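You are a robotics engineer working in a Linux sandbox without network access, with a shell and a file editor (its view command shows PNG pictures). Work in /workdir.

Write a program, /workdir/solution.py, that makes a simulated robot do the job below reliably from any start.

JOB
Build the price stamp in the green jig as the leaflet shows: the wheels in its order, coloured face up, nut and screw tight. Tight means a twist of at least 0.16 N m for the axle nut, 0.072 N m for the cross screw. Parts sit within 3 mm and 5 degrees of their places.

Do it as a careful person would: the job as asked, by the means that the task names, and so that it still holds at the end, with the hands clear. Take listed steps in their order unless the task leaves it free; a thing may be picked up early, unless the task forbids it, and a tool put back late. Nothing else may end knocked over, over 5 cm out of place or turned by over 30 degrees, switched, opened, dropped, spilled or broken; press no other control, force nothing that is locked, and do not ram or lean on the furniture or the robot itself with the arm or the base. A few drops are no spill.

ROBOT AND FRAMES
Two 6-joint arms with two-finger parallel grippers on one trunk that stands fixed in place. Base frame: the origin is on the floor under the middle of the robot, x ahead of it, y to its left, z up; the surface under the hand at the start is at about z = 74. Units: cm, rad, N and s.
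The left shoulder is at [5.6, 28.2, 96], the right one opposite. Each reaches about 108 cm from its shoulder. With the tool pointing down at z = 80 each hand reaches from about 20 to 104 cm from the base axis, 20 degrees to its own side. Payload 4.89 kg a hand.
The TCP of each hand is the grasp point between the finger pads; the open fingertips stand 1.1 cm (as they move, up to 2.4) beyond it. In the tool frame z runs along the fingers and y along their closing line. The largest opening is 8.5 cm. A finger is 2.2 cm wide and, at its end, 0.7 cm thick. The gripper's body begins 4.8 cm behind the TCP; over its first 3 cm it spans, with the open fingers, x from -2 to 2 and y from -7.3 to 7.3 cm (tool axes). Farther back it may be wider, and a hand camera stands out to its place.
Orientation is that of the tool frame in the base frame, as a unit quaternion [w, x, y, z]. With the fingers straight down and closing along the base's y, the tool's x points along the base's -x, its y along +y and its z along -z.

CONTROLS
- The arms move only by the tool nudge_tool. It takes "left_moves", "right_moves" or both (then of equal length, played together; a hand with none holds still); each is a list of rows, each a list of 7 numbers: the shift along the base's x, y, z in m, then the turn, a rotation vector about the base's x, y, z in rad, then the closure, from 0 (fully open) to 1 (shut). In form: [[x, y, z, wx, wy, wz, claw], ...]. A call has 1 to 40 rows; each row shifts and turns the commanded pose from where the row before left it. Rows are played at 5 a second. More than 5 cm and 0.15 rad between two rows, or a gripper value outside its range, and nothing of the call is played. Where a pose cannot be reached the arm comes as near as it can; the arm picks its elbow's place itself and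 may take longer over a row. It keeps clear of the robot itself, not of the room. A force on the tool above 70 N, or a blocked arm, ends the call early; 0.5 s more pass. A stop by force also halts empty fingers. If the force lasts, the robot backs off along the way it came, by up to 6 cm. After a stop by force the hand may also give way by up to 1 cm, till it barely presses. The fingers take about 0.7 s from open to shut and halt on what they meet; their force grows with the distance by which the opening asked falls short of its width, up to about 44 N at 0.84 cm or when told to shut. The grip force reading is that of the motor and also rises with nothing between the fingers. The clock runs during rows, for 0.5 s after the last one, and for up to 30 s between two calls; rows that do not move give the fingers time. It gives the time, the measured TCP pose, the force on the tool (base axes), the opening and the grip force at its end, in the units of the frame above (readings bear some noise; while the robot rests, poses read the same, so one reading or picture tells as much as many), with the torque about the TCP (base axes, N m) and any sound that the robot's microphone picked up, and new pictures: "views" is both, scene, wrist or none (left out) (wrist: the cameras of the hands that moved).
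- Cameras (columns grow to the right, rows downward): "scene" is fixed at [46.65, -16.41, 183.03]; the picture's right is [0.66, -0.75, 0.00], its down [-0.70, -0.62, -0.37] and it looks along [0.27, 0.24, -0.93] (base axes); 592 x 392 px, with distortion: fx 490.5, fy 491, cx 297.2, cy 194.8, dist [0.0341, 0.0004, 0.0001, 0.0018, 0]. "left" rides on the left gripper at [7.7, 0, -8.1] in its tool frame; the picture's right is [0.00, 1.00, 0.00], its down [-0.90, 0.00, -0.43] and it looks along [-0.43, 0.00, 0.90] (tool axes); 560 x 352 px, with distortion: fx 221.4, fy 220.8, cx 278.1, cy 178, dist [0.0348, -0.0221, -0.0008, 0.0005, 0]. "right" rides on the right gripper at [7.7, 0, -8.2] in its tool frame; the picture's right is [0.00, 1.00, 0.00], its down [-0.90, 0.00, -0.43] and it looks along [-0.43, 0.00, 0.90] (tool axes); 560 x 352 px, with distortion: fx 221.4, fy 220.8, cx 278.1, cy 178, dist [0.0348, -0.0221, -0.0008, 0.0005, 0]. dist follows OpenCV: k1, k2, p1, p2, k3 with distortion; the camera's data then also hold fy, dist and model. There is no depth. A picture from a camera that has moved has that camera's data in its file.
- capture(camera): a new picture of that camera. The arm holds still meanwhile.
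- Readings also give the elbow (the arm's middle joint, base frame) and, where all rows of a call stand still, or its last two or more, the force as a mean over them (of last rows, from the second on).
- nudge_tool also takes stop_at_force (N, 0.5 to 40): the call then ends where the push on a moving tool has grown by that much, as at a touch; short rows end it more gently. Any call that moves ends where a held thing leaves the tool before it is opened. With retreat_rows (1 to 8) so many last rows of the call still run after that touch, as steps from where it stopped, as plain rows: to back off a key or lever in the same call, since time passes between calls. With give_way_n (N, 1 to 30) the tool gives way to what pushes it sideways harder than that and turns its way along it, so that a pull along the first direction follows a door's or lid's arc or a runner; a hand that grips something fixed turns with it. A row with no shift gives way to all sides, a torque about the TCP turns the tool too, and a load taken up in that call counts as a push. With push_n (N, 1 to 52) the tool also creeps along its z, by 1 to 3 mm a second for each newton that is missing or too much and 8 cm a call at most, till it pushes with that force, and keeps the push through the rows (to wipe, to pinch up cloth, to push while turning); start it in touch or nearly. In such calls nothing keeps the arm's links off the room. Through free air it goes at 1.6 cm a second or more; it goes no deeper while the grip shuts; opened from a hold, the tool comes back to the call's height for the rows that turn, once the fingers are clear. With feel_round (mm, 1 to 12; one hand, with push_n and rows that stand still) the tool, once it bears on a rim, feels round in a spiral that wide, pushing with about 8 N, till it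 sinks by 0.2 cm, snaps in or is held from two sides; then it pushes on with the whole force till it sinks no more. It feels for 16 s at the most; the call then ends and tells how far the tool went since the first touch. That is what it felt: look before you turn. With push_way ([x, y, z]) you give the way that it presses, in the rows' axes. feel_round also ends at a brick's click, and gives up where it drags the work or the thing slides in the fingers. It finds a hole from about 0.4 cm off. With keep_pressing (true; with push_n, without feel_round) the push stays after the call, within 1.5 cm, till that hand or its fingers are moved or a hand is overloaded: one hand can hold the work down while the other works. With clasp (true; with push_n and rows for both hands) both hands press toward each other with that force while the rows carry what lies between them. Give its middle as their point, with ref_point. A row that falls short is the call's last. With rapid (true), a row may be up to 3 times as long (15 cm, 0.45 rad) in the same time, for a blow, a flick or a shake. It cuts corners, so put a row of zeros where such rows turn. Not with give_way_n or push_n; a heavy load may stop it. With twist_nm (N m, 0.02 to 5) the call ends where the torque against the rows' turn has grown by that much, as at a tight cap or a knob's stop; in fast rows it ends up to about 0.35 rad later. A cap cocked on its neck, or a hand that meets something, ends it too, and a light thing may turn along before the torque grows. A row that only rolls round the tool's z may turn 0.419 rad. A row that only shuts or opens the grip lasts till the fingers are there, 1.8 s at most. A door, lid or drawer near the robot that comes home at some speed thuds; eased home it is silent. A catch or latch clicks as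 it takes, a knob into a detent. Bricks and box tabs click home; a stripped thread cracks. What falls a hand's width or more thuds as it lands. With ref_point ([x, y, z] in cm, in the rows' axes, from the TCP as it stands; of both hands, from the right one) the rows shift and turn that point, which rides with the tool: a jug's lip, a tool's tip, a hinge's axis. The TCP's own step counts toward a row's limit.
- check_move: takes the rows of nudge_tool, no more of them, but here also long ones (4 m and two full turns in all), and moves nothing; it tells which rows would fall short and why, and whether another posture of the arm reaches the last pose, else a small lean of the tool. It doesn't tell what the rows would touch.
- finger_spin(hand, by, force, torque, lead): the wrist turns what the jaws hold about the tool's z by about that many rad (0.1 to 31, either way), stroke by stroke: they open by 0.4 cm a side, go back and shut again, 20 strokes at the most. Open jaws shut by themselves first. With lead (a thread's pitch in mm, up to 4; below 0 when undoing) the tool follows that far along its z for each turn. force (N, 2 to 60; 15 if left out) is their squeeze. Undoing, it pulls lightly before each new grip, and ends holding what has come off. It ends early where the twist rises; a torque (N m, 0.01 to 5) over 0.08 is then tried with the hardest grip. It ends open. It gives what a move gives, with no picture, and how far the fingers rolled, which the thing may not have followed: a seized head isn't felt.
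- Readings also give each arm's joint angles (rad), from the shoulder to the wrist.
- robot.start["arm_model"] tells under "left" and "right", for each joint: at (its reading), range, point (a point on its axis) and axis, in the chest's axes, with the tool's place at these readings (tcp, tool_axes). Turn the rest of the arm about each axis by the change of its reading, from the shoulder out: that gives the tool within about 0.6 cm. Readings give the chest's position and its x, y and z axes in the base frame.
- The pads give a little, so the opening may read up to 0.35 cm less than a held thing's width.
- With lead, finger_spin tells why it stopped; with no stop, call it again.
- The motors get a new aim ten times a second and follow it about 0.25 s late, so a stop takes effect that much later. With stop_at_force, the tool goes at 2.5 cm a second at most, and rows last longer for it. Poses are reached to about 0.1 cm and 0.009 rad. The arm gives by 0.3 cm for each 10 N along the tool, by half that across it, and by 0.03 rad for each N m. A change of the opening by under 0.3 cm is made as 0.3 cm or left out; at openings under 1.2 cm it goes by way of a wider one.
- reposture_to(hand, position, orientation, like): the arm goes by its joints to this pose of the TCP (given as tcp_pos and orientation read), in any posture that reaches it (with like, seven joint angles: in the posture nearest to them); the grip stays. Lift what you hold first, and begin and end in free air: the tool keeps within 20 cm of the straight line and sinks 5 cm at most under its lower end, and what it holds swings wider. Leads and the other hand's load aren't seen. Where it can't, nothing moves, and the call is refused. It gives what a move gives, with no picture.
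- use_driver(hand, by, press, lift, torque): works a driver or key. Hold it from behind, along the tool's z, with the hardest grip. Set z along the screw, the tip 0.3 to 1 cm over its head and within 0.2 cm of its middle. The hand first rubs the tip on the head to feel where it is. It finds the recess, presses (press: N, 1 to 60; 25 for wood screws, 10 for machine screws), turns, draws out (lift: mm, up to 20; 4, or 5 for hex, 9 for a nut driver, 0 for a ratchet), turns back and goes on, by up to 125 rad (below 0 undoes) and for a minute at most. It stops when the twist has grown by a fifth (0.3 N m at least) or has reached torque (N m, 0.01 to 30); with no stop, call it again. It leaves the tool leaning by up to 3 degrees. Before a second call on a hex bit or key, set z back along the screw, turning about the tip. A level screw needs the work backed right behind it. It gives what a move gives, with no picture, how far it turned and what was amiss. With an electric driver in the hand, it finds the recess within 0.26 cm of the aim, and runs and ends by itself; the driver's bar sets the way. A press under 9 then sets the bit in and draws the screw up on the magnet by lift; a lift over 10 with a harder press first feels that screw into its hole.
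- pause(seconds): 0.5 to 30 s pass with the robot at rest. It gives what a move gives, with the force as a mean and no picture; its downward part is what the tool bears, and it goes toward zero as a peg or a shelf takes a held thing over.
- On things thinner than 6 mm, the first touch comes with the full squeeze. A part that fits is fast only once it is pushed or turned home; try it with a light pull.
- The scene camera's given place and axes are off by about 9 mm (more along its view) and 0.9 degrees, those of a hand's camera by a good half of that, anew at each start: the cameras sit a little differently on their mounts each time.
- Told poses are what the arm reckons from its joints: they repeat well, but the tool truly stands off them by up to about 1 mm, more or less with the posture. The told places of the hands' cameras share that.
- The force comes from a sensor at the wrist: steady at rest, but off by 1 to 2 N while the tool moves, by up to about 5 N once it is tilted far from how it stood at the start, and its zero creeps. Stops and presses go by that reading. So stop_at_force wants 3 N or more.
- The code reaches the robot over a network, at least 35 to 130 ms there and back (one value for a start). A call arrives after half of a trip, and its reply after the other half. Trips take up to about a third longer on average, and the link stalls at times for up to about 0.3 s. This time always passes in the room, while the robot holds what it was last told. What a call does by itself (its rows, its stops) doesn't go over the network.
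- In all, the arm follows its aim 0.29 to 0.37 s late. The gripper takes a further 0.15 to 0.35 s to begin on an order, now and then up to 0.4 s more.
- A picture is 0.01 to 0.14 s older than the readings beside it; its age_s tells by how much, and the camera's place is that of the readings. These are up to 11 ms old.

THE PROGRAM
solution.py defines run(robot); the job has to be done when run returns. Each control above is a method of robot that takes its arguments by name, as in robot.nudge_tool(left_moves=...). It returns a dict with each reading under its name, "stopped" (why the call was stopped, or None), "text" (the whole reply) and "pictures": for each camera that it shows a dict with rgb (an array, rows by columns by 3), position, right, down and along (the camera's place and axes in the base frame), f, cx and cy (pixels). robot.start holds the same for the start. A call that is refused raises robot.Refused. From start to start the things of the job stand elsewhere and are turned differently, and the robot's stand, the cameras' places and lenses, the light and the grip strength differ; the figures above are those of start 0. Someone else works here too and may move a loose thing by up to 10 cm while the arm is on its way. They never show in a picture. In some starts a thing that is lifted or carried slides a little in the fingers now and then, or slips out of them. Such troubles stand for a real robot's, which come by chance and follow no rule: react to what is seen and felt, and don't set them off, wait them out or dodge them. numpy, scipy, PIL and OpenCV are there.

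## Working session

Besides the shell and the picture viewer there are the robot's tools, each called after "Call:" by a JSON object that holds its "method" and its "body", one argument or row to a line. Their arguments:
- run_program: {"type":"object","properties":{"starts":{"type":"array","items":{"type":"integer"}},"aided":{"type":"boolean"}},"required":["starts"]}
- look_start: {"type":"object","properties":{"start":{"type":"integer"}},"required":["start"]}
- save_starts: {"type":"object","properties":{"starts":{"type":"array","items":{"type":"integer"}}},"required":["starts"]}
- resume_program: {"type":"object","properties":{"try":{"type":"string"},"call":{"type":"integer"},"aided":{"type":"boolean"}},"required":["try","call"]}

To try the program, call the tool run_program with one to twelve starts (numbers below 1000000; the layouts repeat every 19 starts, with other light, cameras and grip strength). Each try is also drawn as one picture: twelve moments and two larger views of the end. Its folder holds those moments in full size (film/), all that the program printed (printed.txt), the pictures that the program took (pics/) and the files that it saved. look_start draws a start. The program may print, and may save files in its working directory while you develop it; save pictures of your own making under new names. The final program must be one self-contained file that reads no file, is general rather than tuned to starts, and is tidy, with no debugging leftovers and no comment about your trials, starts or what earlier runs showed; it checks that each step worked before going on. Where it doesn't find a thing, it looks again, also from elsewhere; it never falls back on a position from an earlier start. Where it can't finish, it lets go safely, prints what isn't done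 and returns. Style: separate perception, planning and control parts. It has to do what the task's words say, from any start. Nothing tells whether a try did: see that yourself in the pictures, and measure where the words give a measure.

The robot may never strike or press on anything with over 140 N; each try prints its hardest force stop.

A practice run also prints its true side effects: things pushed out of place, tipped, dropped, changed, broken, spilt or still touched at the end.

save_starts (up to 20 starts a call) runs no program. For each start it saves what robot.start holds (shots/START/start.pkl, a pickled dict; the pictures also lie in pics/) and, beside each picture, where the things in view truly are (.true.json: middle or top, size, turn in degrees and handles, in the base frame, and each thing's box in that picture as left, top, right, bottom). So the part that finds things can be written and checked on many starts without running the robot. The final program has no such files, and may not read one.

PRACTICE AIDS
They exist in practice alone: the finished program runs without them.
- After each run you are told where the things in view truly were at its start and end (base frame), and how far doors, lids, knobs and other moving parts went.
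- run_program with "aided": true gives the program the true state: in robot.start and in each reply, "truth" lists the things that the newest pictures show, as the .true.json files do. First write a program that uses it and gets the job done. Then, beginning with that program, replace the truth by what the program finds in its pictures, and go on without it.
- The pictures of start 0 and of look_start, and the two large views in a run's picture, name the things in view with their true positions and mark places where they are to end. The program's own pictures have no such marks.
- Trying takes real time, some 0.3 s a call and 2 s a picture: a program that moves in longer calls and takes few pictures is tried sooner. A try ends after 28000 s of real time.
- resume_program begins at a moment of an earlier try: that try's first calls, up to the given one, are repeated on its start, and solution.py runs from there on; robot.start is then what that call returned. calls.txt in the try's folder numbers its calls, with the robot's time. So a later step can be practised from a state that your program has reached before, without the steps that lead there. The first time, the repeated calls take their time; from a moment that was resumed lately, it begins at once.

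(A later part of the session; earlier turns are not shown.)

```bash
cd /workdir && cat dev/p5_finding.py dev/p5z_parts.py
```

```text
# ======================================================================================
# Perception: finding things
# ======================================================================================

# hue, its tolerance (degrees), and the least saturation
WHEEL_TINTS = ("red", "blue", "yellow")
TINTS = {"red": (3, 16, 0.35), "blue": (223, 25, 0.3), "yellow": (47, 10, 0.45), "brass": (42, 8, 0.5),
         "maroon": (3, 20, 0.25), "green": (148, 25, 0.28)}


def to_hsv(rgb):
    return np.moveaxis(cv2.cvtColor(np.float32(rgb).reshape(-1, 1, 3), cv2.COLOR_RGB2HSV).reshape(rgb.shape), -1, 0)


def hue_miss(hue, tint):
    return np.abs((hue - TINTS[tint][0] + 180) % 360 - 180)


def tinted(rgb, tint):
    """How well pixels match a tint, from 0 to 1."""
    _, width, least = TINTS[tint]
    hue, saturation, value = to_hsv(rgb)
    return (np.clip(2.5 - 2 * hue_miss(hue, tint) / width, 0, 1)
            * np.clip(0.5 + 8 * (saturation * value / (value + 6) - least), 0, 1))


def clear_pixels(view, blockers=()):
    """1 where the picture shows neither the hand nor a blocker, else 0."""
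    pixels = np.stack(np.meshgrid(*(np.arange(1.5, size, 4) for size in view.size)), -1)
    far = (view.eye + 200 * view.rays(pixels)).reshape(-1, 3)
    hidden = [body.hides(view.eye, far, 0.15) for body in (Body(hand_shape(round(view.opening, 1)), view.tool), *blockers)]
    clear = cv2.erode(np.float32(~np.any(hidden, 0)).reshape(pixels.shape[:2]), np.ones((2, 2)))
    clear = cv2.resize(clear, tuple(view.size), interpolation=cv2.INTER_NEAREST)
    clear[[0, -1]] = clear[:, [0, -1]] = 0
    return clear


class Plan:
    """A view laid flat on a level plane: rows run along the base's y, columns along its x."""

    def __init__(self, view, height, pitch=0.2, blockers=()):
        reach = 1.5 * (view.eye[2] - height)
        xs, ys = (np.arange(-reach, reach, pitch) + middle for middle in view.eye[:2])
        self.points = np.stack(np.broadcast_arrays(xs, ys[:, None], height), -1)
        pixels = view.project(self.points)
        valid = sample(clear_pixels(view, blockers), pixels) > 0.99
        used = (ndimage.find_objects(np.uint8(valid)) or [np.s_[:9, :9]])[0]
        self.points, self.valid, self.pitch = self.points[used], valid[used], pitch
        self.rgb = sample(view.rgb, pixels[used])

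    def cells(self, reach, yaw=0.0):
        """The x and y of a filter's cells, in axes turned by the yaw."""
        ticks = np.arange(-math.ceil(reach / self.pitch), math.ceil(reach / self.pitch) + 1) * self.pitch
        x, y = np.meshgrid(ticks, ticks)
        return x * math.cos(yaw) + y * math.sin(yaw), y * math.cos(yaw) - x * math.sin(yaw)

    def sightings(self, scores, yaws, least, apart=1.5):
        """The peaks of one score map for each yaw, as (score, pose)."""
        best, index = np.max(scores, 0), np.argmax(scores, 0)
        window = np.ones((2 * round(apart / self.pitch) + 1,) * 2)
        peaks = np.nonzero((best >= cv2.dilate(best, window)) & (best > least) & self.valid)
        return [(float(best[cell]), level_pose(self.points[cell], yaws[index[cell]])) for cell in zip(*peaks)]

    def outlines(self, shape, height, least, yaws):
        """Where edges run like those of the shape's level face at that height."""
        level = (abs(shape.points[:, 2] - height) < 0.01) & (abs(shape.tangents[:, 2]) < 0.01)
        field = edge_field(self.rgb, 0.8, 2.0) * cv2.erode(np.float32(self.valid), np.ones((5, 5)))[..., None]
        reach, scores = math.ceil(abs(shape.points[level, :2]).max() * 1.1 / self.pitch), []
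        for yaw in yaws:
            points, tangents = (vectors[level] @ rot(EZ * yaw).T for vectors in (shape.points, shape.tangents))
            columns, rows = np.round(points[:, :2].T / self.pitch).astype(int) + reach
            kernel = np.zeros((2 * reach + 1, 2 * reach + 1, 2))
            np.add.at(kernel, (rows, columns), doubled(tangents) / len(points))
            scores.append(sum(filtered(field[..., k], kernel[..., k]) for k in range(2)))
        return self.sightings(scores, yaws, least)

    def patches(self, match, outside, reach, least, yaws=(0.0,), border=0.8):
        """Where a patch matches and its border does not; outside(x, y) is the distance from its outline."""
        scores = []
        for yaw in yaws:
            distance = outside(*self.cells(reach + border, yaw))
            inner, outer = distance < 0, (distance > 0.25 * border) & (distance < 1.25 * border)
            scores.append(filtered(match * self.valid, inner / inner.sum() - outer / outer.sum()))
        return self.sightings(scores, yaws, least)


def filtered(image, kernel):
    return cv2.filter2D(np.float32(image), -1, np.float32(kernel), borderType=cv2.BORDER_CONSTANT)


def strongest(sightings, count, apart=2.0):
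    """The poses of the best sightings that lie apart from each other."""
    frames = []
    for _, frame in sorted(sightings, key=lambda sighting: -sighting[0]):
        if len(frames) < count and all(norm((frame - other)[:2, 3]) > apart for other in frames):
            frames.append(frame)
    return frames


def find_jig(views):
    """The jig's pose to about a centimetre, or None."""
    found = []
    for view in views:
        plan = Plan(view, TABLE + JIG_TOP, 0.4)
        seen = plan.patches(tinted(plan.rgb, "green"), lambda x, y: np.maximum(abs(x) - 9, abs(y) - 4.2), 10.5, 0.35,
                            np.radians(np.arange(0, 180, 6)), 1.6)
        for middle in strongest(seen, 2, 6):
            frames = [stepped(middle, [0, 0, -JIG_TOP, 0, 0, turn + half]) @ pose((-5, 0, 0))
                      for turn in (-0.1, -0.05, 0, 0.05, 0.1) for half in (0, math.pi)]
            for guess in best_guesses([view], JIG_SHAPE, frames, shift_grid(1.5, 0.25, (-1.2, -0.6, 0, 0.6, 1.2)), 2):
                found.append(fit([view], JIG_SHAPE, guess, (1, 1, 1, 0.02, 0.02, 0.1)))
    best = max(found, key=lambda body: body.support, default=None)
    if best and best.support > 0.5:
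        return level_pose((*best.frame[:2, 3], TABLE), yaw_of(best.frame))
    return None


def find_leaflet(views, jig):
    """The leaflet that stands behind the jig, or None."""
    frames = [stepped(jig, [5, 15, 0, 0, 0, turn]) for turn in np.radians(np.arange(-15, 16, 3))]
    shifts = np.array([(x, y, 0) for x in np.arange(-20, 20, 0.7) for y in np.arange(-7, 7, 0.7)]) @ jig[:3, :3].T
    guesses = best_guesses(views, LEAFLET_SHAPE, frames, shifts, 3, blur=2.0)
    best = max((fit(views, LEAFLET_SHAPE, guess, (2, 2, 0.3, 0.01, 0, 0.1), reaches=(5, 4, 3, 2, 2, 2))
                for guess in guesses), key=lambda body: body.support)
    return best.frame if best.support > 0.6 else None


def read_wheel_order(views, leaflet):
    """The colours of the wheels that the leaflet's steps call for, or None."""
    order = []
    for x, y in WHEEL_ICONS:
        icon, paper = (apply(leaflet @ SHEET, shift_grid(reach, reach / 4) + (x, y, 0)) for reach in (0.45, 2.0))
        colours = [sample(view.rgb, view.project(icon)).mean(0) / np.median(sample(view.rgb, view.project(paper)), 0)
                   for view in views if in_sight(view, paper).all()]
        if not colours:
            return None
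        hue, saturation, _ = to_hsv(np.mean(colours, 0))
        tint = min(WHEEL_TINTS, key=lambda name: hue_miss(hue, name))
        if saturation < 0.15 or hue_miss(hue, tint) > 20:
            return None
        order.append(tint)
    return order


def find_wall(views, jig, outward, distances, blockers):
    """The wall in a direction from the jig, as (normal, offset), by the shade at its foot; or None."""
    normal = jig[:3, :3] @ outward
    points = (jig[:3, 3] + np.multiply.outer(distances, normal)[:, None]
              + np.multiply.outer(np.arange(-55, 55, 0.5), np.cross(EZ, normal)))
    total, count = np.zeros((2, len(distances)))
    for view in views:
        pixels = view.project(points)
        shade = ndimage.uniform_filter(np.log(sample(view.rgb, pixels).mean(2) + 5), (3, 9))
        ridge = (np.roll(shade, 8, 0) + np.roll(shade, -8, 0)) / 2 - shade
        valid = ndimage.minimum_filter(sample(clear_pixels(view, blockers), pixels), (19, 9), mode="constant") > 0.99
        total += np.sum(np.clip(ridge, -0.1, 0.1) * valid, 1)
        count += np.sum(valid, 1)
    strength = total / (count + 50)
    return (normal, jig[:3, 3] @ normal + distances[strength.argmax()]) if strength.max() > 0.03 else None


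# ======================================================================================
# Perception: the loose parts
# ======================================================================================

class Kind:
    """A kind of part: its model, where it may lie, and how it shows in pictures."""
    floors = (0.0, TRAY_FLOOR)
    spread = (0.5, 0.5, 0.5, 0, 0, 0.2)
    least_support = 0.6

    def __init__(self, name, shape):
        self.name, self.shape = name, shape

    def sightings(self, view, blockers):
        """Scored rough poses of what might be such a part."""
        raise NotImplementedError

    def rests(self, seed):
        """The poses worth trying for a rough one."""
        return [stepped(seed, [0, 0, 0, 0, 0, turn]) for turn in (-0.1, 0, 0.1)]

    def likeness(self, views, frame, blockers):
        """How well the colours suit the part, from 0 to 1."""
        return 1.0

    def examine(self, views, seed, blockers, reach=0.8):
        """The part's best fit near a rough pose; its support tells whether it is there."""
        shifts = shift_grid(reach, reach / 4, np.array(self.floors) - self.floors[0])
        guesses = best_guesses(views, self.shape, self.rests(seed), shifts, 2, blockers)
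        return max((self.refit(views, guess, blockers) for guess in guesses), key=lambda body: body.support)

    def refit(self, views, frame, blockers):
        body = fit(views, self.shape, frame, self.spread, blockers=blockers)
        body.support *= self.likeness(views, body.frame, blockers)
        return body


def colours_at(views, points, blockers):
    """The colours that the views show at the points, and how bright these are for their pictures."""
    found = [sample(view.rgb, view.project(points))[in_sight(view, points, blockers)] for view in views]
    return np.vstack(found), np.concatenate([rgb.max(1) / view.brightness for rgb, view in zip(found, views)])


def mean_or_zero(values):
    return float(np.mean(values)) if len(values) else 0.0


class Plate(Kind):
    """A bare metal part, known by its outline alone."""

    def __init__(self, name, shape, floors):
        super().__init__(name, shape)
        self.floors = floors

    def sightings(self, view, blockers):
        plan = Plan(view, TABLE + self.floors[0] + PLATE, 0.28, blockers)
        return [(score, shifted(frame, -EZ * PLATE))
                for score, frame in plan.outlines(self.shape, PLATE, 0.2, np.radians(np.arange(0, 360, 7.5)))]


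class Disc(Kind):
    """A round part with a face of one colour."""

    def __init__(self, name, shape, tint, radius, floors=Kind.floors):
        super().__init__(name, shape)
        self.tint, self.radius, self.floors, self.height = tint, radius, floors, shape.corners[:, 2].max()

    def match(self, rgb, brightness):
        if self.tint == "white":
            return np.clip(4 * (brightness - 1.05), 0, 1) * (to_hsv(rgb)[1] < 0.2)
        return tinted(rgb, self.tint) * (np.clip(5 * (brightness - 0.7), 0, 1) if self.tint == "red" else 1)

    def sightings(self, view, blockers):
        plan = Plan(view, TABLE + self.floors[0] + self.height, 0.2, blockers)
        match = self.match(plan.rgb, plan.rgb.max(2) / view.brightness)
        seen = plan.patches(match, lambda x, y: np.hypot(x, y) - self.radius, self.radius, 0.3)
        return [(score, shifted(frame, -EZ * self.height)) for score, frame in seen]

    def rests(self, seed):
        return [stepped(seed, [0, 0, 0, 0, 0, turn]) for turn in (0, 0.2, 0.4)]

    def likeness(self, views, frame, blockers):
        inside, outside = (mean_or_zero(self.match(*colours_at(views, apply(frame, ring), blockers)))
                           for ring in (at_height(circle(self.radius / 2 + 0.25), self.height),
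                                        at_height(circle(self.radius + 0.8), self.height / 2)))
        return float(np.clip(1.4 * (inside - outside), 0, 1)) if self.tint != "white" else float(np.clip(1.3 * inside - 2*outside, 0, 1))


class HandleBlock(Kind):
    """The block rests on its edge and its knob, or flat where something props the knob."""
    spread = (0.5, 0.5, 0.5, 0.05, 0.15, 0.15)
    knob = np.array([5.6, 0, 3.08])

    @staticmethod
    def match(rgb, brightness):
        return tinted(rgb, "maroon") * np.clip(5 * (1.25 - brightness), 0, 1)

    def sightings(self, view, blockers):
        plan = Plan(view, TABLE + 2.0, 0.3, blockers)
        match = self.match(plan.rgb, plan.rgb.max(2) / view.brightness)
        return plan.patches(match, lambda x, y: 1.3 * (np.hypot(x / 2.2, y / 1.3) - 1), 3.0, 0.35,
                            np.radians(np.arange(0, 180, 15)))

    def rests(self, seed):
        frames = []
        for turn, lean in itertools.product((-20, -10, 0, 10, 20, 160, 170, 180, 190, 200), (4, 11, 18)):
            axes = seed[:3, :3] @ rot(EZ * rad(turn)) @ rot(EY * rad(lean))
            frames.append(pose((*(seed[:3, 3] - axes @ self.knob)[:2], TABLE + 1.6 * math.sin(rad(lean))), axes))
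        return frames

    def examine(self, views, seed, blockers, reach=1.2):
        return super().examine(views, seed, blockers, reach)

    def likeness(self, views, frame, blockers):
        knob = apply(frame, shift_grid(0.6, 0.3) + self.knob + (0.6, 0, 0))
        return min(1.0, 1.5 * mean_or_zero(self.match(*colours_at(views, knob, blockers))))


class Screw(Kind):
    """The screw lies on its head's rim and its tip, a small grey speck on a plain ground."""
    spread = (0.2, 0.3, 0.3, 0.2, 0, 0)
    least_support = 0.5

    def sightings(self, view, blockers):
        plan = Plan(view, TABLE + 0.55, 0.12, blockers)
        smooth = cv2.GaussianBlur(plan.rgb, (0, 0), 1.0)
        shade = np.log(smooth.mean(2) + 10)
        rods = [np.uint8((abs(y) < 0.07) & (abs(x) < 1.6))
                for x, y in (plan.cells(1.6, yaw) for yaw in np.radians(np.arange(0, 180, 15)))]
        # Whatever a rod longer than the screw fits into is ground, rim or tool.
        floor = np.max([cv2.morphologyEx(shade, cv2.MORPH_OPEN, rod) for rod in rods], 0)
        ceiling = np.min([cv2.morphologyEx(shade, cv2.MORPH_CLOSE, rod) for rod in rods], 0)
        coloured = ndimage.binary_dilation(to_hsv(smooth)[1] > 0.22, iterations=2)
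        match = np.where(coloured, 0, np.minimum(ceiling - floor, 0.3))
        near_colour = cv2.GaussianBlur(np.float32(coloured), (0, 0), 4)
        return plan.patches(match * (1 - near_colour) ** 4, lambda x, y: np.hypot(x, y) - 0.8, 0.8, 0.03)

    def rests(self, seed):
        middle = level_pose((*seed[:2, 3], TABLE + 0.33))
        return [stepped(middle, [0, 0, 0, 0, 0, turn]) @ pose(rotation=rot(EY * rad(80))) @ pose((0, 0, -SCREW / 2))
                for turn in np.radians(np.arange(0, 360, 15))]

    def examine(self, views, seed, blockers, reach=0.6):
        return super().examine(views, seed, blockers, reach)

    def likeness(self, views, frame, blockers):
        """Bare steel, with nothing but plain ground or wood close round it."""
        middle = apply(frame, (0, 0, SCREW / 2))
        around = apply(level_pose(middle, yaw_of(frame)), at_height(circle(1.0) * (1.45, 1.0), 0))
        along = apply(frame, np.outer(np.linspace(0.2, SCREW - 0.1, 9), EZ))
        shares = []
        for view in views:
            (rgb, ring), (steel, body) = (colours_at([view], points, blockers) for points in (around, along))
            ring = ring[to_hsv(rgb)[1] < 0.22] if len(ring) else ring
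            if len(ring) > 8 and len(body):
                ground = np.median(ring)
                plain = np.mean(abs(np.log(ring / ground)) < 0.22)
                stands_out = min(1.0, np.mean(abs(body - ground)) / ground / 0.1)
                shares.append(plain ** 3 * stands_out * np.mean((to_hsv(steel)[1] < 0.2) & (body > 0.35 * ground)))
        return min(1.0, 1.15 * mean_or_zero(shares))


AXLE_PLATE = Plate("axle plate", AXLE_SHAPE, (0.0, TRAY_FLOOR))
HANDLE_BLOCK = HandleBlock("handle block", BLOCK_SHAPE)
WHEELS = {tint: Disc(f"{tint} wheel", WHEEL_SHAPE, tint, 1.73) for tint in WHEEL_TINTS}
SPACER_RING = Disc("spacer", SPACER_SHAPE, "white", 1.3, (PEG_TOP, TRAY_FLOOR, 0.0))
COVER_PLATE = Plate("cover plate", COVER_SHAPE, (PEG_TOP, TRAY_FLOOR, 0.0))
AXLE_NUT = Disc("axle nut", NUT_SHAPE, "brass", 1.4)
CROSS_SCREW = Screw("cross screw", SCREW_SHAPE)


def confirmed(sightings):
    """The sightings, each with the scores of the best others at its place added."""
    scores = np.array([score for score, _ in sightings])
    places = np.array([frame[:2, 3] for _, frame in sightings])
    return [(score + np.sort(scores[np.linalg.norm(places - frame[:2, 3], axis=1) < 0.9])[-4:].sum(), frame)
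            for score, frame in sightings]


def candidates(kind, views, blockers, count=8):
    """Fits at the places where the views suggest such a part, the likeliest first."""
    seen = [sighting for view in views for sighting in kind.sightings(view, blockers)]
    bodies = []
    for seed in strongest(confirmed(seen), count):
        showing = [view for view in views if in_sight(view, seed[None, :3, 3], blockers)[0]]
        nearest = sorted(showing, key=lambda view: norm(view.eye - seed[:3, 3]))[:3]
        if nearest:
            bodies.append(kind.examine(nearest, seed, blockers))
    return sorted(bodies, key=lambda body: -body.support)
```

```bash
cd /workdir && cat dev/p6_kinematics.py dev/p8_arm.py dev/util.py tmp/c1.py tmp/t21.py
```

```text
# ======================================================================================
# Planning: kinematics
# ======================================================================================

ROLL_LIMIT = rad(170)


def split_axes(axes):
    """A tool's heading, and the rotation vector that then swings it away from straight down."""
    normal = np.cross(-EZ, axes[:, 2])
    swing = unit(normal) * math.atan2(norm(normal), -axes[2, 2])
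    return yaw_of(rot(-swing) @ axes @ DOWN), swing


class Linkage:
    """An arm's lengths, taken from the robot's model, and its elbow-up inverse kinematics."""

    def __init__(self, model, chest):
        points = apply(chest, model["point"])
        axes = np.array(model["axis"]) @ chest[:3, :3].T
        across = axes[1]
        self.base = points[0]
        self.upper, self.fore = (norm(np.cross(points[b] - points[a], across)) for a, b in ((1, 3), (3, 4)))
        self.offset = (points[5] - self.base) @ across
        self.wrist = abs((points[6] - points[5]) @ axes[5])
        self.hand = abs((apply(chest, model["tcp"]) - points[5]) @ axes[6])

    def bearing(self, tool):
        """The direction in which the arm points when the tool is there."""
        x, y, _ = tool[:3, 3] - self.hand * tool[:3, 2] - self.base
        return math.atan2(y, x) - math.asin(np.clip(self.offset / math.hypot(x, y), -1, 1))

    def roll(self, tool):
        return wrap(split_axes(tool[:3, :3])[0] - self.bearing(tool))

    def posture(self, tool):
        """The reach to spare, and the links as spheres (centres, radii); None out of reach."""
        ahead, across = rot(EZ * self.bearing(tool))[:, :2].T
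        centre = tool[:3, 3] - self.hand * tool[:3, 2]
        pivot = unit(np.cross(tool[:3, 2], across))
        knuckle = centre - self.wrist * pivot - self.offset * across
        span = norm(knuckle - self.base)
        spare = self.upper + self.fore - span
        if spare < 0.6 or span < 18 or abs(tool[:3, 2] @ across) > 0.93 or -tool[:3, 0] @ pivot < math.cos(ROLL_LIMIT):
            return None
        lift = math.atan2(knuckle[2] - self.base[2], (knuckle - self.base) @ ahead) + math.acos(
            (span ** 2 + self.upper ** 2 - self.fore ** 2) / (2 * span * self.upper))
        elbow = self.base + self.upper * (ahead * math.cos(lift) + EZ * math.sin(lift))
        side = unit(self.offset * across)
        links = [(elbow, elbow + 18 * side, 6.5), (elbow, knuckle, 5.0), (knuckle - 2 * side, knuckle + 13 * side, 4.5),
                 (centre - (self.wrist + 2) * pivot, centre, 4.5),
                 (centre - 2 * tool[:3, 2], tool[:3, 3] - 12 * tool[:3, 2], 4.5)]
        centres = np.vstack([np.linspace(start, end, 6) for start, end, _ in links])
        return spare, centres, np.repeat([radius for _, _, radius in links], 6)

    def between(self, start, goal, stride=4.0, turn=0.12):
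        """Poses on the straight way to the goal, with the wrist rolling within its range."""
        ends = [split_axes(frame[:3, :3]) for frame in (start, goal)]
        first, last = (self.bearing(frame) + self.roll(frame) for frame in (start, goal))
        angle = abs(last - first) + norm(ends[1][1] - ends[0][1])
        count = max(1, math.ceil(norm(goal[:3, 3] - start[:3, 3]) / stride), math.ceil(angle / turn))
        return [pose(start[:3, 3] + share * (goal[:3, 3] - start[:3, 3]),
                     rot(ends[0][1] + share * (ends[1][1] - ends[0][1])) @ tool_axes(first + share * (last - first)))
                for share in np.arange(1, count + 1) / count]


# ======================================================================================
# Control: one arm
# ======================================================================================

FULL_OPENING = 8.51


class Setback(Exception):
    """A step did not work out."""


class Arm:
    def __init__(self, robot, hand):
        self.robot, self.hand, self.reply = robot, hand, robot.start
        chest = pose(robot.start["chest position"], np.transpose(robot.start["chest axes"]))
        self.linkage = Linkage(robot.start["arm_model"][hand], chest)
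        self.mount = Mount(self.tool, robot.start["pictures"][hand])
        self.closure = 0.0

    def reading(self, name):
        return np.array(self.reply[f"{self.hand}_{name}"], float)

    @property
    def tool(self):
        w, x, y, z = self.reading("orientation")
        return pose(self.reading("tcp_pos"), Rotation.from_quat([x, y, z, w]).as_matrix())

    @property
    def opening(self):
        return float(self.reading("opening"))

    def play(self, steps, **options):
        """Plays steps of [shift in cm, turn]; tells why they were stopped, if they were."""
        rows = [[*(float(v) / 100 for v in step[:3]), *map(float, step[3:]), self.closure] for step in steps]
        for first in range(0, len(rows), 40):
            self.reply = self.robot.nudge_tool(**{f"{self.hand}_moves": rows[first:first + 40]}, **options)
            if self.reply["stopped"]:
                break
        return self.reply["stopped"]

    def move(self, *goals, stride=4.0, turn=0.12, **options):
        """Goes straight from goal to goal; tells why it was stopped, if it was."""
        way = [self.tool]
        for goal in goals:
            way += self.linkage.between(way[-1], goal, stride, turn)
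        steps = [[*(b[:3, 3] - a[:3, 3]), *rotvec(b[:3, :3] @ a[:3, :3].T)] for a, b in zip(way, way[1:])]
        return self.play(steps + [np.zeros(6)], **options)

    def settle(self, goal, tolerance=0.025):
        """Goes to the goal and works off the error that the joints' friction leaves."""
        for _ in range(4):
            self.move(goal)
            if norm((self.tool - goal)[:2, 3]) < tolerance:
                break

    def grip(self, opening):
        self.closure = float(np.clip(1 - opening / FULL_OPENING, 0, 1))
        self.play(np.zeros((3, 6)))

    def look(self):
        picture = self.robot.capture(camera=self.hand)["pictures"][self.hand]
        return View(picture, self.mount, self.reading("tcp_pos"), self.opening)


import pickle,glob,sys,os,json
_src=''.join(open(f).read() for f in sorted(glob.glob('/workdir/dev/p[0-9]*_*.py')))
open('/workdir/tmp/_all.py','w').write(_src)
exec(compile(_src,'/workdir/tmp/_all.py','exec'))
np.set_printoptions(precision=3,suppress=True,linewidth=170)
def qpose(r,h):
    q=r[h+'_orientation']; return pose(r[h+'_tcp_pos'],Rotation.from_quat([q[1],q[2],q[3],q[0]]).as_matrix())
def mounts(start):
    s=pickle.load(open(f'/workdir/shots/{start}/start.pkl','rb'))
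    return {h:Mount(qpose(s,h),s['pictures'][h]) for h in ('left','right')}
def load(f,m,h=None):
    d=pickle.load(open(f,'rb')); L=d['last']
    h=h or min(('left','right'),key=lambda h:norm(np.array(L[h+'_tcp_pos'])-d['position']))
    return View(d,m,L[h+'_tcp_pos'],L[h+'_opening'])
def grid(ims,cols,out):
    H=max(i.shape[0] for i in ims);W=max(i.shape[1] for i in ims)
    ims=[np.clip(i,0,255).astype(np.uint8) for i in ims]
    ims=[np.dstack([i]*3) if i.ndim==2 else i for i in ims]
    ims=[cv2.copyMakeBorder(i,0,H-i.shape[0],0,W-i.shape[1],0) for i in ims]
    while len(ims)%cols: ims.append(ims[0]*0)
    cv2.imwrite(out,np.vstack([np.hstack(ims[i:i+cols]) for i in range(0,len(ims),cols)])[:,:,::-1])
def ortho(v,F,xr,yr,res,ticks=True):
    "plane z=0 of frame F; x to the right, y up"
    xs=np.arange(xr[0],xr[1],res); ys=np.arange(yr[1],yr[0],-res)
    X,Y=np.meshgrid(xs,ys)
    im=sample(v.rgb,v.project(apply(F,np.stack([X,Y,0*X],-1))),cv2.INTER_CUBIC)
    return im
def overlay(v,bodies,size=440,held=False,pad=10,gain=1.0,half=None):
    uvs=[]
    for b in bodies:
        F=v.tool@b.frame if held else b.frame
        p,_=seen_outline(v,b.shape,F); uvs.append(v.project(apply(F,p)))
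    uv=np.vstack(uvs)
    if len(uv)==0: uv=v.project(apply(F,b.shape.corners))
    c=(uv.min(0)+uv.max(0))/2; h=half or (uv.max(0)-uv.min(0)).max()/2+pad; k=size/2/h
    im=cv2.warpAffine(v.rgb*gain,np.array([[k,0,size/2-k*c[0]],[0,k,size/2-k*c[1]]]),(size,size),flags=cv2.INTER_CUBIC)
    im=np.clip(im,0,255).astype(np.uint8)
    for p in (uv-c)*k+size/2: cv2.circle(im,tuple(np.round(p).astype(int).tolist()),1,(255,0,255),-1)
    return np.ascontiguousarray(im[::-1,::-1])
def show(F): return '%s yaw %.2f lean %.2f'%(F[:3,3],np.degrees(yaw_of(F)),np.degrees(lean_of(F)))
def ld(f):
    d=pickle.load(open(f,'rb')); v=View.__new__(View); m=Mount.__new__(Mount); m.true=d['true']; m.told=d['told']
    v.rgb=d['rgb'].astype(np.float32); v.mount=m; v.size=np.array(v.rgb.shape[1::-1]); v.cache={}
    for k in ('tool','opening','focal','centre','dist'): setattr(v,k,d[k])
    return v
def run_views(folder,tag='',ms=None):
    s=pickle.load(open(folder+'/start.pkl','rb'))
    ms=ms or {h:Mount(qpose(s,h),s['pictures'][h]) for h in ('left','right')}
    out=[]
    for f in sorted(glob.glob(folder+'/v[0-9]*_%s*.pkl'%tag)):
        d=pickle.load(open(f,'rb')); h=d['hand']; L=d['last']
        v=View(d,ms[h],L[h+'_tcp_pos'],L[h+'_opening']); v.hand=h; v.truth=d.get('truth') or []; v.tag=os.path.basename(f)[5:-4]; v.file=f; out.append(v)
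    return out,ms,s
def folder_of(S): return glob.glob('/workdir/runs/01[45]_start%d'%S)[0]
def truth_of(S):
    seen={}
    for f in sorted(glob.glob(f'/workdir/shots/{S}/pics/*.true.json')):
        for t in json.load(open(f))['things']: seen[(t['name'],tuple(t['centre']))]=t
    return list(seen.values())
def calibrated(S):
    vs,ms,s=run_views(folder_of(S)); c=pickle.load(open('/workdir/tmp/cal.pkl','rb'))[S]
    for h in ms: ms[h].true=c[h][0]
    return vs,c['left'][1],s
# collection run (dev only)
import pickle
class Rec:
    def __init__(s,robot):
        s.r=robot; s.start=robot.start; s.Refused=robot.Refused; s.n=0; s.last=robot.start; s.tag=''
        pickle.dump(dict(robot.start),open('start.pkl','wb'))
    def __getattr__(s,k):
        def f(**kw):
            r=getattr(s.r,k)(**kw)
            if k=='capture':
                d=dict(r['pictures'][kw['camera']]); d['truth']=r.get('truth'); d['hand']=kw['camera']
                d['last']={a:b for a,b in s.last.items() if a not in('pictures','truth','text','arm_model')}
                pickle.dump(d,open('v%03d_%s.pkl'%(s.n,s.tag),'wb')); s.n+=1
            else: s.last=r
            return r
        return f
def aim_at(target,axes,dist):
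    return pose(np.array(target)-axes@(np.array([7.7,0,-8.1])+dist*np.array([-.43,0,.903])),axes)
def run(robot):
    rb=Rec(robot); arms={h:Arm(rb,h) for h in ('left','right')}; L,R=arms['left'],arms['right']
    out=[]
    for a in (L,R):
        a.grip(0); a.play(np.zeros((5,6))); out.append(float(a.reading('gripper_force'))); a.grip(8.51)
    vs=[]; rb.tag='over'
    for a,s in ((L,1),(R,-1)):
        a.move(pose((48,s*24,104),tool_axes(0,rad(0)))); vs.append(a.look())
        a.move(pose((52,s*24,104),tool_axes(rad(-15*s),rad(28)))); vs.append(a.look())
        a.move(pose((42,s*33,102),DOWN))
    J=find_jig(vs); C=apply(J,(5,0,1))
    for a,s in ((L,1),(R,-1)):
        rb.tag='cal'; vs=[]
        for h,t,d,dx,dy in ((0,0,32,0,0),(0,0,23,0,-10),(0,0,23,0,10),(0,25,26,0,0),(60,0,23,0,0),(100,0,30,0,0),(-60,0,23,0,0),(-100,0,30,0,0)):
            for lean in (0,10,20,30):
                b=a.linkage.bearing(pose(C,DOWN))
                T=aim_at(C+(dx,dy,0),rot(rot(EZ*b)[:,1]*-rad(lean))@tool_axes(rad(h),rad(t)),d); T[2,3]=max(T[2,3],87)
                if a.linkage.posture(T) and a.linkage.posture(T)[0]>1.5: break
            else: continue
            a.move(T); vs.append(a.look())
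            if norm((a.tool-T)[:3,3])>.3: out.append(('short',a.hand,h,t,d,dy,np.round((a.tool-T)[:3,3],1).tolist()))
        rb.tag='sur'
        for dx,dy,h,t in ({1:[(-25,0,0,0),(-2,3,0,0),(-2,28,0,0),(8,35,15,20),(-25,28,0,0),(-20,30,75,20)],-1:[(-25,-5,0,0),(-2,-8,0,0),(-2,-28,0,0),(8,-38,0,20),(-2,-46,0,0),(-25,-35,0,0)]}[s]):
            T=pose((C[0]+dx,C[1]+dy,98),tool_axes(rad(h),rad(t))); a.move(T); a.look()
            if norm((a.tool-T)[:3,3])>.3: out.append(('short',a.hand,dx,dy,np.round((a.tool-T)[:3,3],1).tolist()))
        a.move(pose((42,s*33,102),DOWN))
    print(np.round(J[:2,3],1),out)
exec(open('/workdir/dev/util.py').read())
import time
def centre(k,b):
    return apply(b.frame,{'axle plate':(2.3,0,4.25),'cover plate':(2.3,0,.2),'handle block':(3.15,0,3.08),'cross screw':(0,0,.88)}.get(k.name,(0,0,b.shape.corners[:,2].max()/2)))
K={'A':AXLE_PLATE,'H':HANDLE_BLOCK,'r':WHEELS['red'],'b':WHEELS['blue'],'y':WHEELS['yellow'],'s':SPACER_RING,'C':COVER_PLATE,'N':AXLE_NUT,'S':CROSS_SCREW}
for S in eval(sys.argv[2]):
    vs,J,s=calibrated(S); F=pickle.load(open('tmp/leaf.pkl','rb'))[S]; vs=[v for v in vs if v.tag=='sur']
    bl=[Body(EASEL_SHAPE,F),Body(JIG_SHAPE,J)]; o='%2d'%S
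    for c in sys.argv[1]:
        k=K[c]; t0=time.time(); bs=candidates(k,vs,bl)
        tr=[np.array(t['centre']) for t in truth_of(S) if t['name']==(k.name if 'wheel' not in k.name else 'type wheel')]
        o+=' |%s '%c
        for b in bs[:{'s':6,'b':3,'y':3,'S':5}.get(c,3)]:
            e=min((centre(k,b)-t for t in tr),key=norm)
            o+=('%.2f*(%.1f,%.1f) '%(b.support,norm(e[:2]),e[2]) if norm(e)<1.2 else '%.2f '%b.support)
        if len(sys.argv)>3: o+='%.0fs'%(time.time()-t0)
    print(o,flush=True)
```

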